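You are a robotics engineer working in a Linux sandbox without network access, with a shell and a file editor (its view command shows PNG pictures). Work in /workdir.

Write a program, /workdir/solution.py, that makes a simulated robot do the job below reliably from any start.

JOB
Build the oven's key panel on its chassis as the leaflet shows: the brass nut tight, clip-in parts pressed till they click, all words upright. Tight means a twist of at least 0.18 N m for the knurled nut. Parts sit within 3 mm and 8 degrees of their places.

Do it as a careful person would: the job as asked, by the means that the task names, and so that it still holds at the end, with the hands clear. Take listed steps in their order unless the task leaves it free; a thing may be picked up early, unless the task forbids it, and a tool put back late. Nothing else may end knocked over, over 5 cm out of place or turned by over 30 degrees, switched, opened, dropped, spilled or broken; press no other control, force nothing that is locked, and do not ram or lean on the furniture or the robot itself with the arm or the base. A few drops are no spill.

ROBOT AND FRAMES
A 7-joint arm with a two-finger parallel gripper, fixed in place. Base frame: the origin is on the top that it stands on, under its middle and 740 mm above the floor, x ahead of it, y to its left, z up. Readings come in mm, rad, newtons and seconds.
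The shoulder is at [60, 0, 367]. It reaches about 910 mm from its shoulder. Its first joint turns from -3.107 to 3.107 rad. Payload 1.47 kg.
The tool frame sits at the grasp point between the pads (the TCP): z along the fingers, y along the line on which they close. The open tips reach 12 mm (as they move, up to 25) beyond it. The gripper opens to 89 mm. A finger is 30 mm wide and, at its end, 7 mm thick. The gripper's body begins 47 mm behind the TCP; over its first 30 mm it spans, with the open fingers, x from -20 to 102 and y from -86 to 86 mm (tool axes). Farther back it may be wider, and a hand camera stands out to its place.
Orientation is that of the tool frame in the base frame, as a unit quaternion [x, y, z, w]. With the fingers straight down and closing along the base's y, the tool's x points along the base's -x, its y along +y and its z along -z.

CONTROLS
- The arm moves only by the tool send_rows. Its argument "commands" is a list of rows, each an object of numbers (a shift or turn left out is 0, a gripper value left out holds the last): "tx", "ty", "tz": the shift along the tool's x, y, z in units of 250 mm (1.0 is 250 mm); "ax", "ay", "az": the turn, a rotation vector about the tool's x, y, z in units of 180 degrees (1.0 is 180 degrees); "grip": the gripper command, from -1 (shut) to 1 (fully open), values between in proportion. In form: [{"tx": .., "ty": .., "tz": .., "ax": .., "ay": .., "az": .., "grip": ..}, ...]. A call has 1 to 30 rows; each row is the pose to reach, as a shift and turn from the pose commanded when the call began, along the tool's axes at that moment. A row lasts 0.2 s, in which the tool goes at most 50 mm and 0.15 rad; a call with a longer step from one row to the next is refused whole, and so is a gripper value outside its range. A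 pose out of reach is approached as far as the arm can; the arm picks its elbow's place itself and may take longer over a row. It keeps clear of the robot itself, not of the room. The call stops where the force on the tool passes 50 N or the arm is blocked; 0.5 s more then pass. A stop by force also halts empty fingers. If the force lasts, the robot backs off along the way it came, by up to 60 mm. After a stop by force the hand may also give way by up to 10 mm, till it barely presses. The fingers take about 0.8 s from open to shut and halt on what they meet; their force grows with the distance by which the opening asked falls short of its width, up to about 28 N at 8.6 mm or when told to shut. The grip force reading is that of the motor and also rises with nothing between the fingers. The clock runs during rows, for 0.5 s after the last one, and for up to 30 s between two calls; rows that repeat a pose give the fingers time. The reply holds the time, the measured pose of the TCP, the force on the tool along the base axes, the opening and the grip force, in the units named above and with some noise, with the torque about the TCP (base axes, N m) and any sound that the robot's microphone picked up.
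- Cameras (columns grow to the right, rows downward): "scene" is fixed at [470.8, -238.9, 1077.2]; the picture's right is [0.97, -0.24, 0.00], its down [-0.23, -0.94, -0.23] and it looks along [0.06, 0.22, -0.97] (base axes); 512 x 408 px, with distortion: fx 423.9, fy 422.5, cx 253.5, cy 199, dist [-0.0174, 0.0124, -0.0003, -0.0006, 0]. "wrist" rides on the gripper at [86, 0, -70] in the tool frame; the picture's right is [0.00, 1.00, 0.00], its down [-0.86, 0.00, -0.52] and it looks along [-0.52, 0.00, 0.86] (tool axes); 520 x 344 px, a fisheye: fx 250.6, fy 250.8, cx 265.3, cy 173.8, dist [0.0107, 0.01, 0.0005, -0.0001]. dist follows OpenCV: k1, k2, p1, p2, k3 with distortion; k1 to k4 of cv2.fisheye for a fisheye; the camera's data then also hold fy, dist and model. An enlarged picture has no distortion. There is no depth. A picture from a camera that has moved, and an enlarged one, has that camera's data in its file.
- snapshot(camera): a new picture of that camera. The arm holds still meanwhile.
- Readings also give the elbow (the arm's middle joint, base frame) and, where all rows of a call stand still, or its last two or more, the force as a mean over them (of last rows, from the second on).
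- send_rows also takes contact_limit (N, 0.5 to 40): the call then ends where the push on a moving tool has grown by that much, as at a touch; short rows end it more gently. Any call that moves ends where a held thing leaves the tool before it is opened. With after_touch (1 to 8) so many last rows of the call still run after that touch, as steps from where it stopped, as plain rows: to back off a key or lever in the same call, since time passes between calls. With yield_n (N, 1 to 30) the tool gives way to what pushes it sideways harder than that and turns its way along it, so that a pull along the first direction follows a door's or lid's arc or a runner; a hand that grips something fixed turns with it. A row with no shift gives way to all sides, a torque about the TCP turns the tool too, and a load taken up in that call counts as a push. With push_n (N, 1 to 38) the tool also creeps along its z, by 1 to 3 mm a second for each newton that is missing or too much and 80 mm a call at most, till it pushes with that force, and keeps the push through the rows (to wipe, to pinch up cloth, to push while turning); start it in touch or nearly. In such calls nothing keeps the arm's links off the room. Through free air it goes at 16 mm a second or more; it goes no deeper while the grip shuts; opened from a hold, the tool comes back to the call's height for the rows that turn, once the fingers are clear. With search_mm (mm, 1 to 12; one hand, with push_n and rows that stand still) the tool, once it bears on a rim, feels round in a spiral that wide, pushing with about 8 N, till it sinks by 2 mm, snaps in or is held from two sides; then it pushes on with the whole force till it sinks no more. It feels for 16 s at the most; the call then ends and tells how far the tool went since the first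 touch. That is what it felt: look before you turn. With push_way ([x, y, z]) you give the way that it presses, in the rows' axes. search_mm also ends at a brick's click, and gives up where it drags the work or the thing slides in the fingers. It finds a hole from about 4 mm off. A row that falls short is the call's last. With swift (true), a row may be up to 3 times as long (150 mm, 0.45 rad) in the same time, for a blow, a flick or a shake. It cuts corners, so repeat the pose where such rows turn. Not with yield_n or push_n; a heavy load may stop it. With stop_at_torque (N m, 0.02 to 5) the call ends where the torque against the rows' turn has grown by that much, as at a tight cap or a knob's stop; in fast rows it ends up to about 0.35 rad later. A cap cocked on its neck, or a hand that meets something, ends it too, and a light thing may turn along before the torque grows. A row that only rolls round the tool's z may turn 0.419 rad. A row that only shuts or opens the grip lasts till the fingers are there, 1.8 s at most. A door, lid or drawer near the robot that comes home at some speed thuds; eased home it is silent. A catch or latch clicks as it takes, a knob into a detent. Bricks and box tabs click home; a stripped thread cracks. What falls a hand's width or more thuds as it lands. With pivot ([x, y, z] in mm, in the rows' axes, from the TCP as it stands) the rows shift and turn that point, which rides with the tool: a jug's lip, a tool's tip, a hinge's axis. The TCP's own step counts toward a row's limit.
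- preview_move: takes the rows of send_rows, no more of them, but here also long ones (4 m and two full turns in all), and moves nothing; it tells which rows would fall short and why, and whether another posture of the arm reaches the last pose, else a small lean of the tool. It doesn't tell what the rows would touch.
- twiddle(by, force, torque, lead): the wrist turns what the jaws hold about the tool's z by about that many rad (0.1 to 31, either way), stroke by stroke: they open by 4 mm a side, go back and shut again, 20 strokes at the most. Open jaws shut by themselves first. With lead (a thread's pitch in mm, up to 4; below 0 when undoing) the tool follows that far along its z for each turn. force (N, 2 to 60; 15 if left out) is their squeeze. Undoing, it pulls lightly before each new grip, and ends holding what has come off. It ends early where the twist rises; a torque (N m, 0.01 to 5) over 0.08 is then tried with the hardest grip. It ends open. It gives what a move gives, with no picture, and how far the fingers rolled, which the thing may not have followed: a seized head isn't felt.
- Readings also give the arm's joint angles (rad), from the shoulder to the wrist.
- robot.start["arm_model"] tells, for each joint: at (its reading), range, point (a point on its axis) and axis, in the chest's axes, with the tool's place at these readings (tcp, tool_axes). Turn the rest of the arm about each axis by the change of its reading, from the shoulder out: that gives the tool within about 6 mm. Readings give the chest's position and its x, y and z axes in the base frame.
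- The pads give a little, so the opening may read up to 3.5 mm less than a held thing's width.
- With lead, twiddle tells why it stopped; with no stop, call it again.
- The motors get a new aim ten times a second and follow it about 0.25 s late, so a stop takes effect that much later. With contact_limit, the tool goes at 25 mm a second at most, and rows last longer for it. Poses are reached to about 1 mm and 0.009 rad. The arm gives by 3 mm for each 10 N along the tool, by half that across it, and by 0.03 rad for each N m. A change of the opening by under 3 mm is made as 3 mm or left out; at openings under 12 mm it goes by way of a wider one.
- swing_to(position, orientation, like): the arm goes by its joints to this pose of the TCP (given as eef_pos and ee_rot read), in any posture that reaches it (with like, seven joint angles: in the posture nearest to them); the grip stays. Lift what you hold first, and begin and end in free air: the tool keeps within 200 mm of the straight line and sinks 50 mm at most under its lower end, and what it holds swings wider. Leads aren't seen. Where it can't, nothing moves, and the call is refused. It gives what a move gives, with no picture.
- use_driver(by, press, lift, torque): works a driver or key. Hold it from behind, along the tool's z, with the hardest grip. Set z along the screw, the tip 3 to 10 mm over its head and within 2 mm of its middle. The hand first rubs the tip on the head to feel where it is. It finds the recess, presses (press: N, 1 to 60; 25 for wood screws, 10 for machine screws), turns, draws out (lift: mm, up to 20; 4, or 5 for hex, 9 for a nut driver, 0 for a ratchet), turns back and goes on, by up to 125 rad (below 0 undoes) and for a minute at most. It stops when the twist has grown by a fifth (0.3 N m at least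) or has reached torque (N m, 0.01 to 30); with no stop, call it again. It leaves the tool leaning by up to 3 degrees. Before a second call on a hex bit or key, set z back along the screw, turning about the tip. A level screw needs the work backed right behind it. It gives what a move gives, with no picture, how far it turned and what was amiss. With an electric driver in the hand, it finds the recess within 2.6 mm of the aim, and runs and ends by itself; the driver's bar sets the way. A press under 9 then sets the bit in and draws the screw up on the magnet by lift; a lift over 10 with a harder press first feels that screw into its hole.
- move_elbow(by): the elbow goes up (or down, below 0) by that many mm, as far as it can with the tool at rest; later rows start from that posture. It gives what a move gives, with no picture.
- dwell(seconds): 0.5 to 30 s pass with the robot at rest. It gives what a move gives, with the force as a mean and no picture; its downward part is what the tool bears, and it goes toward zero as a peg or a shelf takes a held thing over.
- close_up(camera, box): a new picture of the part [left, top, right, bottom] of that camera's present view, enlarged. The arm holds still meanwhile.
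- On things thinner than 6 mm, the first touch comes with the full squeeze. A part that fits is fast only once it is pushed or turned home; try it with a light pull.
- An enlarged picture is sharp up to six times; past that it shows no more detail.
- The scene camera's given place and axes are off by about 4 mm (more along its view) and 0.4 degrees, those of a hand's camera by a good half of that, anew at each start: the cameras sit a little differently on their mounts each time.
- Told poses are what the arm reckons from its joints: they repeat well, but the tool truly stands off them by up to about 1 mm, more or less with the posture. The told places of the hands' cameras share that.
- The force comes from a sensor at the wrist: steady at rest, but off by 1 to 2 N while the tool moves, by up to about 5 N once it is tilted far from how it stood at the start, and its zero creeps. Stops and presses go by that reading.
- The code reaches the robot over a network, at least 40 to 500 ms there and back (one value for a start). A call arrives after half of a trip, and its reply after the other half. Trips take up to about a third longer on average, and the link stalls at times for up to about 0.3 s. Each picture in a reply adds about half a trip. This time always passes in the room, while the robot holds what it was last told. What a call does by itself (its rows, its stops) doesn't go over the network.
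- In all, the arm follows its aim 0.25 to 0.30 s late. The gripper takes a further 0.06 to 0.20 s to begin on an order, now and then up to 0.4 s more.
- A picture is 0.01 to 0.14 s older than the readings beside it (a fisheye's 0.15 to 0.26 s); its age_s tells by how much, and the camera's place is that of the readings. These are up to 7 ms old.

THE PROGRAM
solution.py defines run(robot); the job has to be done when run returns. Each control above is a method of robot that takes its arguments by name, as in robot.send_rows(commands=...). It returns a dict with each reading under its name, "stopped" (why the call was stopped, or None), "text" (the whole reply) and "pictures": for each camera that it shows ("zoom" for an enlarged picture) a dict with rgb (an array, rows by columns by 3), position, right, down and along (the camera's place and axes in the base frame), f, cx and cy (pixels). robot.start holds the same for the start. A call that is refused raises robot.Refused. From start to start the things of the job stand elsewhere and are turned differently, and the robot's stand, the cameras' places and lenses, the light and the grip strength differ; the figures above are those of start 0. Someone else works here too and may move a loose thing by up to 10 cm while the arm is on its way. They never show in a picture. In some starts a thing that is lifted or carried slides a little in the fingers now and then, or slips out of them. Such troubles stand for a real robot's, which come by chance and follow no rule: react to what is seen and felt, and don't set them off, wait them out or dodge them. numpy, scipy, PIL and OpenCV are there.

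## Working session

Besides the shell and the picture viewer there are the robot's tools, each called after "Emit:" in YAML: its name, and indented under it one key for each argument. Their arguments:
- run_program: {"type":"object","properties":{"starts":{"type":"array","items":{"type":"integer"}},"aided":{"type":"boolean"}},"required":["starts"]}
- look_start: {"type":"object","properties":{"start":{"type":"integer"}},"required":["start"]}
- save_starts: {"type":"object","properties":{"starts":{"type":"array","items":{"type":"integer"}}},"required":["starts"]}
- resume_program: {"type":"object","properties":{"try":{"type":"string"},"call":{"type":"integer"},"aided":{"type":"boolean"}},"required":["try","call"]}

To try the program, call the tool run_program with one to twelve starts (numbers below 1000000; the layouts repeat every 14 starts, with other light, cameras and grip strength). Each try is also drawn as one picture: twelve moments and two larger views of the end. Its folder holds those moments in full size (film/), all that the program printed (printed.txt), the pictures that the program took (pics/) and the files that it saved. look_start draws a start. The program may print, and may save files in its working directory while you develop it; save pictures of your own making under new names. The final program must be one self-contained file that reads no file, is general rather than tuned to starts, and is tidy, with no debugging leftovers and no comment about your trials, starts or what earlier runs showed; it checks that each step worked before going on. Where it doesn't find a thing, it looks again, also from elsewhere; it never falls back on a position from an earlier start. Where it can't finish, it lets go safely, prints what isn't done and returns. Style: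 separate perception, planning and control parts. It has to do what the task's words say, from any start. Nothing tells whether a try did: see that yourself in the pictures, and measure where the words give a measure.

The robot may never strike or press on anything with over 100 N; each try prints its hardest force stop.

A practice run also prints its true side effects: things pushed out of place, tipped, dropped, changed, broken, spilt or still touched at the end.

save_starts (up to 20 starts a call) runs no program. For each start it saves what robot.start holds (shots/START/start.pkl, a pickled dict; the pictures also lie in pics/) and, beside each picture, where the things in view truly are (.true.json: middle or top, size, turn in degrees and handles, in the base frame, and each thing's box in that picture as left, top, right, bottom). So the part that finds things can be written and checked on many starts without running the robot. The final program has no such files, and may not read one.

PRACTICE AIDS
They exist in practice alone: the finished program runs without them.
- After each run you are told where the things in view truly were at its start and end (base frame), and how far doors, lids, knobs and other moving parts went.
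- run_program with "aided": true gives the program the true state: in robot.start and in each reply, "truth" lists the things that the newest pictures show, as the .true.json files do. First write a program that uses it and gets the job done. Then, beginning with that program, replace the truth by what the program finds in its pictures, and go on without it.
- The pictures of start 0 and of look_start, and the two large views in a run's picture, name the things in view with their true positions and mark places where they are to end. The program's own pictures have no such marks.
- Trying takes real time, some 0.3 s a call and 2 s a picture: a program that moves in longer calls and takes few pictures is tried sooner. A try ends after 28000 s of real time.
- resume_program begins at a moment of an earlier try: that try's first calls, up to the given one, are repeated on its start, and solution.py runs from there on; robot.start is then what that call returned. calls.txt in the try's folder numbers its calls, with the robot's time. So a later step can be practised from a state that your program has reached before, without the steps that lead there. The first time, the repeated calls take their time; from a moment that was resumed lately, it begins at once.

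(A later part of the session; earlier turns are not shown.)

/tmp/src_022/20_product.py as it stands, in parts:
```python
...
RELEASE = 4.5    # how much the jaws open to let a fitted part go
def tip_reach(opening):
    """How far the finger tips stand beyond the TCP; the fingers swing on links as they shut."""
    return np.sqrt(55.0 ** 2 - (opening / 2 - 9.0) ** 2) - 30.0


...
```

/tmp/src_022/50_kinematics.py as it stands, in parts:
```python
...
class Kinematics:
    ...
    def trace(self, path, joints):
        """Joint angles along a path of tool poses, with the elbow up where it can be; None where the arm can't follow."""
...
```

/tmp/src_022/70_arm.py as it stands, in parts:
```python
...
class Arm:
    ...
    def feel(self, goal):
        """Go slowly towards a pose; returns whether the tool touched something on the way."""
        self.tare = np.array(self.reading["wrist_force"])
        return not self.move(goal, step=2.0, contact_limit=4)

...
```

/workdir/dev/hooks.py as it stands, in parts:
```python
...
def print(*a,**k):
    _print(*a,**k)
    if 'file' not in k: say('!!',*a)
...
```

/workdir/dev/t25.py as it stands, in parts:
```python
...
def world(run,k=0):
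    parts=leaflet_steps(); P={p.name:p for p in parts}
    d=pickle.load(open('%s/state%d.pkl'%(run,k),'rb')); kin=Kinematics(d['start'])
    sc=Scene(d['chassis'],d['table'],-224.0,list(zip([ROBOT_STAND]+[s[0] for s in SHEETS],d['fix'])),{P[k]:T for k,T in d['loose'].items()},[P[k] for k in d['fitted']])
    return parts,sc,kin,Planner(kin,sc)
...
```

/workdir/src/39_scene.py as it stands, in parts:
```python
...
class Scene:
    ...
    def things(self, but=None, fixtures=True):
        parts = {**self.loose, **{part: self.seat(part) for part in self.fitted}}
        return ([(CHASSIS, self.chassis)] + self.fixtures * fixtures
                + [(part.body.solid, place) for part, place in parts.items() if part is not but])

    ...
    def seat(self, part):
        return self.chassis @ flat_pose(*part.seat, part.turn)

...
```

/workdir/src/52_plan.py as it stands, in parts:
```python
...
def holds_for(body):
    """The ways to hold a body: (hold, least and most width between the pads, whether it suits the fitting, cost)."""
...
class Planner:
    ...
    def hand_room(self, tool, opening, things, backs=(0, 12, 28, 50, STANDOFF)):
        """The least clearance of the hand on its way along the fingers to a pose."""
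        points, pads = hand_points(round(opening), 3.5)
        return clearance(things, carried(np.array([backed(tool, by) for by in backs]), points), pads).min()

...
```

```bash
cd /workdir && cat > /tmp/q.py <<'E'
exec(open('/workdir/dev/t25.py').read().split("if __name__")[0])
parts,sc,kin,pl=world('/workdir/runs/023_start60'); sc.loose={}
for part in parts:
    out=[]
    for hold,w,suits,cost in holds_for(part.body):
        if suits:
            tool=sc.seat(part)@hold; th=sc.things(part)
            out.append('x%+.0f z%.1f: %.1f/%.1f'%(hold[0,3],hold[2,3]-tip_reach(w[0]),pl.hand_room(tool,w[0],th,(0,)),pl.hand_room(tool,w[0]+RELEASE,th,(0,))))
    print(part.name,' | '.join(out)); sc.fitted.append(part)
E
python3 /tmp/q.py; python3 - <<'E'
import glob,re,collections,numpy as np
np.set_printoptions(precision=1,suppress=True,linewidth=200)
F=collections.defaultdict(list);Tc=collections.defaultdict(list)
for d in sorted(glob.glob('/workdir/runs/023_*')):
    for s in open(d+'/trace.txt').read().split('== state')[1:]:
        name=re.match(r' \d+ (.*) call',s).group(1)
        m=re.findall(r'>> press 1 \[(.*?)\] \[(.*?)\]',s)
        if m: F[name].append(float(m[-1][1].split()[2]))
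        m=re.findall(r'enter/feel.*\n  >> touch \[(.*?)\]',s)
        if m: Tc[name].append(float(m[-1].split()[2]))
for k in Tc: print(k,'touch',np.array(Tc[k]),'F',np.array(F[k]))
E
```

```text
beeper x+0 z6.5: 2.5/2.5 | x+0 z7.5: 3.5/3.5 | x-4 z6.5: 2.5/2.5 | x-4 z7.5: 3.5/3.5 | x+4 z6.5: 2.5/2.5 | x+4 z7.5: 3.5/3.5
switch board x+0 z2.5: 2.1/2.8 | x+0 z3.0: 2.6/3.3 | x-4 z2.5: 2.1/2.8 | x-4 z3.0: 2.6/3.3 | x+4 z2.5: 2.1/2.8 | x+4 z3.0: 2.6/3.3
display board x+0 z2.5: 1.6/2.3 | x+0 z3.0: 1.6/2.8 | x-4 z2.5: 1.6/2.3 | x-4 z3.0: 1.6/2.8 | x+4 z2.5: 1.6/2.3 | x+4 z3.0: 1.6/2.8
scale ring x+0 z1.8: 1.4/2.0 | x+0 z2.0: 1.6/2.2 | x+0 z2.1: 1.7/2.3 | x-4 z1.8: 1.4/2.0 | x-4 z2.0: 1.6/2.2 | x-4 z2.1: 1.7/2.3 | x+4 z1.8: 1.4/2.0 | x+4 z2.0: 1.6/2.2 | x+4 z2.1: 1.7/2.3
left spring x+0 z7.0: 1.2/1.1 | x+0 z8.5: 2.7/2.6 | x-4 z7.0: 1.2/1.1 | x-4 z8.5: 2.5/2.6 | x+4 z7.0: 1.2/1.1 | x+4 z8.5: 2.5/2.6
right spring x+0 z7.0: 1.2/1.1 | x+0 z8.5: 2.7/2.6 | x-4 z7.0: 1.2/1.1 | x-4 z8.5: 2.5/2.6 | x+4 z7.0: 1.2/1.1 | x+4 z8.5: 2.5/2.6
knurled nut x+0 z2.0: 2.0/2.2 | x+0 z3.5: 3.5/3.7 | x-4 z2.0: 2.0/2.2 | x-4 z3.5: 3.5/3.7 | x+4 z2.0: 2.0/2.2 | x+4 z3.5: 3.5/3.7
key frame x+0 z6.0: 5.6/6.4 | x+0 z12.5: 6.8/8.9 | x-4 z6.0: 5.6/6.4 | x-4 z12.5: 6.8/8.9 | x+4 z6.0: 5.6/6.4 | x+4 z12.5: 6.8/8.9
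display cover x+0 z9.0: 4.2/2.5 | x+0 z14.5: 7.6/7.3 | x-4 z9.0: 4.2/2.5 | x-4 z14.5: 7.6/7.3 | x+4 z9.0: 4.2/2.5 | x+4 z14.5: 7.6/7.3
blue cap x+0 z10.0: 4.0/4.0 | x+0 z10.5: 4.5/4.5 | x-4 z10.0: 4.0/4.0 | x-4 z10.5: 4.5/4.5 | x+4 z10.0: 4.0/4.0 | x+4 z10.5: 4.5/4.5
orange cap x+0 z10.0: 1.0/2.2 | x+0 z10.5: 1.0/2.2 | x-4 z10.0: -0.0/2.0 | x-4 z10.5: 0.0/2.0 | x+4 z10.0: 4.0/4.0 | x+4 z10.5: 4.5/4.5
yellow cap x+0 z10.0: 1.0/2.2 | x+0 z10.5: 1.0/2.2 | x-4 z10.0: -0.0/2.0 | x-4 z10.5: -0.0/2.0 | x+4 z10.0: 4.0/4.0 | x+4 z10.5: 4.5/4.5
white cap x+0 z10.0: 4.0/4.0 | x+0 z10.5: 4.5/4.5 | x-4 z10.0: 4.0/4.0 | x-4 z10.5: 4.5/4.5 | x+4 z10.0: 4.0/4.0 | x+4 z10.5: 4.5/4.5
purple cap x+0 z10.0: 1.0/2.2 | x+0 z10.5: 1.0/2.2 | x-4 z10.0: -0.0/2.0 | x-4 z10.5: 0.0/2.0 | x+4 z10.0: 4.0/4.0 | x+4 z10.5: 4.5/4.5
black cap x+0 z10.0: 1.0/2.2 | x+0 z10.5: 1.0/2.2 | x-4 z10.0: -0.0/2.0 | x-4 z10.5: -0.0/2.0 | x+4 z10.0: 4.0/4.0 | x+4 z10.5: 4.5/4.5
START key x+0 z9.5: 2.6/2.6 | x+0 z11.5: 4.6/4.6 | x-4 z9.5: 2.6/2.6 | x-4 z11.5: 4.6/4.3 | x+4 z9.5: 2.6/2.6 | x+4 z11.5: 4.6/4.6
STOP key x+0 z9.5: 2.6/2.6 | x+0 z11.5: 4.6/4.6 | x-4 z9.5: 2.6/2.6 | x-4 z11.5: 4.6/4.6 | x+4 z9.5: 2.6/2.6 | x+4 z11.5: 4.6/4.3
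OPEN key x+0 z9.0: 2.0/2.2 | x+0 z12.5: 5.0/3.0 | x-4 z9.0: 2.0/2.2 | x-4 z12.5: 5.0/3.0 | x+4 z9.0: 2.0/2.2 | x+4 z12.5: 5.0/3.0
timer knob x+0 z8.0: 5.3/6.0 | x+0 z15.5: 9.3/9.7 | x-4 z8.0: 5.3/6.0 | x-4 z15.5: 9.3/9.7 | x+4 z8.0: 5.3/6.0 | x+4 z15.5: 9.3/9.7
beeper touch [1.7 1.3 2.1 1.2 1.3 1.5 1.2 1.9 1.8 4.1 2.1 1.1] F [ 0.5 -1.1  2.2 -3.1 -1.3 -0.3  0.  -0.4 -1.4  1.8  1.4 -0.5]
switch board touch [1.4 3.3 2.7 1.1 2.9 3.5 1.5 3.3 1.3 1.5 2.6 3. ] F [ 4.  -2.4  0.7  1.4  2.  -3.6  2.6  0.5  2.6  2.6  2.8  1.3]
display board touch [1.2 2.4 2.9 2.3 1.2 1.2 1.7 3.4 3.  3.5 3.3 1.3] F [ 4.1  0.4  3.5  1.3  2.8 -3.1  2.5  1.4  2.7  4.7 -1.5  3.5]
scale ring touch [ 0.2 -0.  16.2 -0.  -0.1 -0.1  0.  -0.2 -0.  16.3  0.1 -0.2] F [3.1 0.8 0.9 1.  0.5 0.9 3.3 3.6 3.2 0.6 3.5 2.6]
left spring touch [ 0.2  0.1  0.1  0.2 -0.1  0.3  8.3 -0.   0.1 -0.  -0.2  0.1] F [2.8 0.4 2.4 0.5 0.1 3.1 0.1 2.6 3.2 3.  1.8 2.6]
right spring touch [ 0.1  0.   0.1  0.4  0.1  0.2 -0.2 -0.1  0.1 -0.2 -0.1 -0.1] F [2.7 2.5 2.6 3.1 2.7 0.2 0.7 2.5 2.5 3.2 2.3 2.2]
knurled nut touch [6.5 6.4 6.8 8.2 8.6 8.4 6.6 8.4 6.7 9.1 6.8 8.7] F []
key frame touch [1.  1.3 2.6 2.7 1.1 1.3 2.3 3.4 1.2 2.6 0.4 1.3] F [ 2.   0.2  1.3  1.5  1.9  0.8  2.8 -1.   1.3  1.5 -1.   3.3]
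display cover touch [3.  1.1 2.6 1.2 1.3 0.2 3.1 2.6 1.  3.  2.1 1.1] F [ 2.3  1.8  2.6  2.   1.2 -1.1  4.3  3.   4.2  4.6 -0.9  3.5]
blue cap touch [1.4 1.4 1.5 1.3 4.6 4.5 1.3 1.5 4.1 5.4 1.4 1.1] F [ 1.7 -0.6  1.8 -0.3 -1.6 -1.8 -0.5 -0.5  2.6  0.5  2.1  1.8]
orange cap touch [4.3 1.4 4.  4.  1.4 4.7 1.4 5.1 4.  1.3 1.3 1.2] F [ 3.3  3.2 -0.3  0.1 -0.9  2.7  1.8  1.4  0.3  4.7  2.8  2. ]
yellow cap touch [3.6 1.2 4.2 0.5 3.8 1.4 1.4 1.4 1.4 1.4 1.6 4.5] F [2.8 3.  2.5 2.4 2.8 2.7 2.3 3.  2.8 3.2 3.3 4. ]
white cap touch [3.9 1.2 1.4 4.4 1.4 1.5 5.2 4.5 1.2 1.6 4.  1.2] F [ 0.5  2.2  2.7 -0.5  2.1  0.5  3.7  2.9  1.4  2.9 -1.9  2.1]
purple cap touch [1.3 1.3 1.7 4.1 1.4 4.4 4.5 4.  4.5 4.2 4.  1.4] F [ 2.   2.4  2.7 -1.6 -0.8 -1.8  2.4  0.2  2.6  2.3  1.3  2.4]
black cap touch [4.1 3.8 1.1 4.3 5.2 1.1 5.  4.  4.3 1.5 1.6 1.3] F [5.3 2.9 3.4 0.8 0.  2.  3.3 3.2 4.9 3.3 2.5 2.2]
START key touch [4.4 3.6 3.5 5.1 4.  3.9 5.2 5.5 1.6 4.1 0.7 1.2] F [3.9 0.8 2.5 0.7 0.4 0.5 3.4 2.  3.4 3.1 2.4 2.6]
STOP key touch [3.5 3.5 4.  4.7 4.4 1.2 1.1 4.3 1.6 1.6 1.3 3.5] F [ 1.  -2.5 -0.2 -3.2  0.6 -3.3  0.6  1.6  2.7  1.3  3.5  0.7]
OPEN key touch [3.9 1.6 0.3 2.9 2.7 1.3 3.9 2.8 3.2 3.9 2.9 2.5] F [ 2.9  0.3  1.6 -0.3  0.2 -0.8 -2.2  2.7  2.3  0.3  1.9  3. ]
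timer knob touch [1.3 1.1 1.1 0.7 1.2 0.9 0.8 1.1 1.3 1.3 1.5 1.2] F [ 1.9  1.2  2.  -0.3  1.9 -0.5  1.2  1.6  1.2  3.8  2.5  2.4]
```

```bash
cd /workdir && python3 - <<'E'
import glob,re,collections,numpy as np
rows=[]
for d in sorted(glob.glob('/workdir/runs/023_*')):
    for s in open(d+'/trace.txt').read().split('== state')[1:]:
        name=re.match(r' \d+ (.*) call',s).group(1)
        if 'cap' not in name and 'ST' not in name: continue
        s=s[s.rindex('  base'):]
        m=re.findall(r'T=\[(.*?)\].*\n  >> (touch|press \d+) \[(.*?)\] \[(.*?)\]',s)
        if float(m[0][2].split()[2])>3:
            t0=np.array(eval(m[0][0]))
            rows.append((name,d[-2:],'xy %s'%np.round([float(v) for v in m[0][2].split()[:2]],1),' '.join('%.1f(%.0fN,%+.0f)'%(float(p.split()[2]),float(f.split()[2]),-1000*(eval(t)[1]-t0[1])/max(float(f.split()[2]),3)) for t,k,p,f in m[:-1])))
for r in sorted(rows): print(*r)
E
```

```text
START key 56 xy [-0.2  0.2] 4.4(1N,-0) 1.5(0N,+23) 1.0(10N,+8) 0.0(17N,-5)
START key 57 xy [ 0.4 -0. ] 3.6(-0N,-0) 1.4(1N,+40) 0.0(11N,-3)
START key 58 xy [0.  0.1] 3.5(0N,-0) 1.2(3N,+23) 0.1(9N,+5)
START key 59 xy [-0.  -0.5] 5.1(0N,-0) 2.1(0N,-0) 0.1(12N,-4)
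START key 60 xy [ 0.5 -0.1] 4.0(1N,-0) 1.0(1N,-7) -0.2(12N,-9)
START key 61 xy [-0.1  0.3] 3.9(-0N,-0) 1.4(2N,+17) 0.2(11N,+3)
START key 62 xy [ 0.5 -0.2] 5.2(1N,-0) 2.0(0N,-7) 0.1(8N,-6)
START key 63 xy [0.1 0.2] 5.5(0N,-0) 2.0(0N,+20) 0.1(10N,-2)
START key 65 xy [0.2 0.8] 4.1(1N,-0) 1.2(1N,+13) -0.0(10N,-5)
STOP key 56 xy [ 0.3 -0.3] 3.5(0N,-0) 1.2(2N,+17) 0.0(11N,-0)
STOP key 57 xy [0.  0.4] 3.5(-0N,-0) 1.4(3N,-3) 0.1(12N,-6)
STOP key 58 xy [0.2 0.1] 4.0(0N,-0) 1.4(0N,+37) 0.1(11N,-4)
STOP key 59 xy [-0.1  0.1] 4.7(1N,-0) 2.4(0N,+57) 0.1(15N,-5)
STOP key 60 xy [-0.  -0.2] 4.4(1N,-0) 1.3(2N,+10) 0.2(10N,+1)
STOP key 63 xy [-0.4  0.5] 4.3(1N,-0) 1.3(0N,+10) -0.0(12N,-6)
STOP key 68 xy [0.1 0.4] 3.5(0N,-0) 1.6(0N,+23) 0.1(12N,-7)
black cap 56 xy [-1.  -0.2] 4.1(1N,-0) 4.0(6N,-0) 3.1(9N,-10) 1.4(16N,-8) 0.5(19N,-18)
black cap 57 xy [ 0. -0.] 3.8(0N,-0) 1.6(1N,+10) 0.1(10N,-0)
black cap 59 xy [-0.5 -0.6] 4.3(1N,-0) 3.8(6N,+5) 3.3(12N,-2) 3.2(19N,-3) 3.1(24N,-5) 3.0(22N,-4)
black cap 60 xy [ 0.  -0.3] 5.2(1N,-0) 2.7(1N,+13) 0.4(9N,-3)
black cap 62 xy [-0.3 -0.4] 5.0(0N,-0) 2.1(1N,-3) 0.4(9N,+5)
black cap 63 xy [0.1 0. ] 4.0(0N,-0) 1.1(1N,+7) -0.0(9N,+7)
black cap 64 xy [-0.4 -0. ] 4.3(0N,-0) 3.5(4N,-22) 3.2(11N,-18) 2.9(17N,-15) 2.8(22N,-15) 2.7(24N,-16)
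blue cap 60 xy [-0.2  0.1] 4.6(0N,-0) 1.5(2N,+7) 0.2(11N,-4)
blue cap 61 xy [-0.2  0.2] 4.5(1N,-0) 1.4(1N,+17) 0.1(11N,+12)
blue cap 64 xy [-0.1 -0.5] 4.1(0N,-0) 0.9(2N,+10) -0.1(9N,+9)
blue cap 65 xy [-0.  -0.1] 5.4(1N,-0) 1.8(0N,-7) 0.3(9N,-1)
orange cap 56 xy [-0.4 -0.3] 4.3(0N,-0) 1.4(2N,+13) 0.2(9N,-3)
orange cap 58 xy [-0.2  0.2] 4.0(0N,-0) 1.2(1N,+23) -0.0(12N,-2)
orange cap 59 xy [ 0.2 -0.3] 4.0(0N,-0) 0.8(1N,+33) -0.3(10N,+4)
orange cap 61 xy [-0.   0.1] 4.7(-1N,-0) 1.4(1N,+30) 0.2(11N,-1)
orange cap 63 xy [-0.4  0.2] 5.1(0N,-0) 1.7(1N,+30) 0.6(10N,-3)
orange cap 64 xy [-0.5  0.2] 4.0(1N,-0) 1.7(1N,+3) 0.1(10N,-11)
purple cap 59 xy [-0.3 -0.3] 4.1(0N,-0) 3.8(5N,-4) 3.6(15N,-8) 2.1(16N,-12) 0.8(20N,-12) -0.1(22N,-14)
purple cap 61 xy [-0.1  0.3] 4.4(1N,-0) 1.6(1N,+33) 0.5(12N,+4)
purple cap 62 xy [-0.5 -0.2] 4.5(1N,-0) 4.2(6N,+10) 1.3(8N,+12) 0.2(16N,-7)
purple cap 63 xy [-0.2 -0.1] 4.0(-0N,-0) 1.6(0N,+23) 0.2(11N,+2)
purple cap 64 xy [ 0.1 -0.5] 4.5(1N,-0) 1.4(1N,+10) 0.2(10N,+4)
purple cap 65 xy [-0.   0.8] 4.2(0N,-0) 1.6(1N,+13) 0.1(9N,-0)
purple cap 67 xy [-0.1 -0. ] 4.0(-0N,-0) 1.3(1N,+23) 0.3(12N,+2)
white cap 56 xy [-0.4 -0.2] 3.9(0N,-0) 1.4(2N,+17) -0.1(12N,+5)
white cap 59 xy [-0.2 -0.3] 4.4(0N,-0) 4.1(6N,+5) 0.3(7N,+2)
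white cap 62 xy [-0.  -0.2] 5.2(1N,-0) 4.1(4N,-0) 0.1(4N,+23)
white cap 63 xy [ 0.3 -0.3] 4.5(1N,-0) 1.4(1N,+30) 0.4(10N,+3)
white cap 67 xy [-0.4  0.1] 4.0(0N,-0) 1.2(2N,+30) 0.3(13N,-2)
yellow cap 56 xy [-0.4 -0. ] 3.6(0N,-0) 1.3(1N,+20) 0.2(10N,+1)
yellow cap 58 xy [-0.2 -0.1] 4.2(0N,-0) 1.2(0N,+3) 0.2(10N,-3)
yellow cap 60 xy [-0.5 -0.2] 3.8(0N,-0) 1.6(1N,+10) 0.0(10N,+3)
yellow cap 68 xy [0.1 0.1] 4.5(1N,-0) 4.2(5N,+4) 4.0(12N,-2) 3.0(18N,-14) 1.2(17N,-12) 0.8(22N,-12)
```

```bash
cd /workdir && python3 - <<'E'
import glob,re,collections,numpy as np
np.set_printoptions(precision=2,suppress=True)
D=collections.defaultdict(list)
for d in sorted(glob.glob('/workdir/runs/023_*')):
    for s in open(d+'/trace.txt').read().split('== state')[1:]:
        name=re.match(r' \d+ (.*) call',s).group(1)
        if '  base' not in s: continue
        s=s[s.rindex('  base'):]
        b=re.match(r'  base (\S+) (\S+) \[(.*?)\]',s); m=re.findall(r'>> press 1 \[(.*?)\] \[(.*?)\]',s); dn=re.findall(r'done (\S+) (\S+) \[(.*?)\]',s)
        if not m or not dn: continue
        v=lambda t:np.array([float(x) for x in t.split()])
        k='cap' if 'cap' in name else 'key' if 'ST' in name else 'spring' if 'spring' in name else name
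        D[k].append(np.r_[v(b.group(3))[:2],v(m[-1][0])[:2],v(m[-1][1])[:2],v(dn[-1][2])[:2]])
for k,A in list(D.items())+[('all',sum(D.values(),[]))]:
    A=np.array(A); out=k.ljust(14)
    for i in (0,1):
        X=np.c_[A[:,i],np.ones(len(A))]; c=np.linalg.lstsq(X,A[:,2+i],rcond=None)[0]
        out+=' | base %.2f±%.2f end %.2f±%.2f F %.1f±%.1f slope %.2f res %.2f'%(A[:,i].mean(),A[:,i].std(),A[:,2+i].mean(),A[:,2+i].std(),A[:,4+i].mean(),A[:,4+i].std(),c[0],(A[:,2+i]-X@c).std())
    print(out)
E
```

```text
beeper         | base -0.03±0.33 end -0.58±0.51 F 2.5±0.6 slope -0.63 res 0.46 | base -0.06±0.22 end 0.03±0.42 F 0.1±1.2 slope 1.18 res 0.34
switch board   | base -0.07±0.14 end -0.66±0.49 F 1.2±1.4 slope 0.92 res 0.47 | base -0.13±0.20 end -0.01±0.45 F 0.4±0.8 slope 1.02 res 0.40
display board  | base -0.01±0.20 end -0.40±0.54 F 0.6±1.2 slope 0.85 res 0.52 | base -0.13±0.18 end -0.07±0.44 F 0.4±1.0 slope 1.10 res 0.39
scale ring     | base -0.09±0.14 end -0.19±0.34 F -0.3±0.5 slope -0.14 res 0.34 | base -0.02±0.17 end 0.44±0.34 F 0.0±0.4 slope 0.69 res 0.31
spring         | base -0.15±0.22 end -0.33±0.40 F -0.1±0.6 slope 0.87 res 0.35 | base -0.05±0.28 end 0.13±0.55 F -0.0±0.3 slope 1.30 res 0.41
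key frame      | base -0.02±0.17 end -0.43±0.53 F 0.9±1.7 slope -0.04 res 0.53 | base -0.08±0.26 end -0.04±0.48 F -0.0±1.0 slope 1.48 res 0.29
display cover  | base -0.13±0.18 end -0.45±0.38 F 1.5±0.9 slope -0.17 res 0.38 | base -0.24±0.18 end 0.01±0.38 F 0.4±0.9 slope 0.86 res 0.34
cap            | base -0.36±0.22 end -0.52±0.42 F 1.2±1.3 slope 0.15 res 0.41 | base -0.04±0.24 end 0.00±0.40 F 0.3±0.8 slope 0.90 res 0.34
key            | base -0.08±0.19 end -0.61±0.57 F 1.0±1.1 slope 1.54 res 0.49 | base -0.02±0.24 end -0.00±0.44 F -0.1±0.9 slope 1.41 res 0.27
OPEN key       | base -0.04±0.16 end -0.70±0.33 F 1.2±1.3 slope 0.76 res 0.31 | base 0.17±0.24 end 0.06±0.45 F -0.2±0.8 slope 1.26 res 0.33
timer knob     | base -0.32±0.21 end 0.38±0.32 F 2.1±0.8 slope 0.12 res 0.32 | base -0.12±0.18 end 0.09±0.42 F -0.4±1.0 slope 0.88 res 0.39
all            | base -0.19±0.25 end -0.45±0.50 F 1.0±1.3 slope 0.12 res 0.50 | base -0.05±0.24 end 0.04±0.45 F 0.1±0.8 slope 1.03 res 0.37
```

```bash
cd /workdir && ls && wc -l src/*.py && cat mk.sh
```

```text
__pycache__
dev
lm.py
mk.sh
mont.py
pics
runs
shots
solution.py
src
start0
tr.sh
v
    15 src/00_head.py
   256 src/10_geometry.py
   290 src/20_product.py
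   102 src/30_view.py
   111 src/32_fit.py
   196 src/34_find.py
    41 src/36_track.py
   149 src/38_fallen.py
    53 src/39_scene.py
    79 src/50_kinematics.py
   349 src/52_plan.py
   140 src/70_arm.py
   136 src/72_survey.py
   338 src/74_fit.py
  2255 total
#!/bin/bash
# mk.sh            -> clean solution.py
# mk.sh hooks      -> with tracing
# mk.sh EXPERIMENT -> with tracing and dev/EXPERIMENT.py (defines experiment(robot))
cd /workdir
if [ -z "$1" ]; then cat src/*.py > solution.py
elif [ "$1" = hooks ]; then cat src/*.py dev/hooks.py > solution.py
else cat src/*.py dev/hooks.py dev/$1.py > solution.py; fi
python3 -m py_compile solution.py
```

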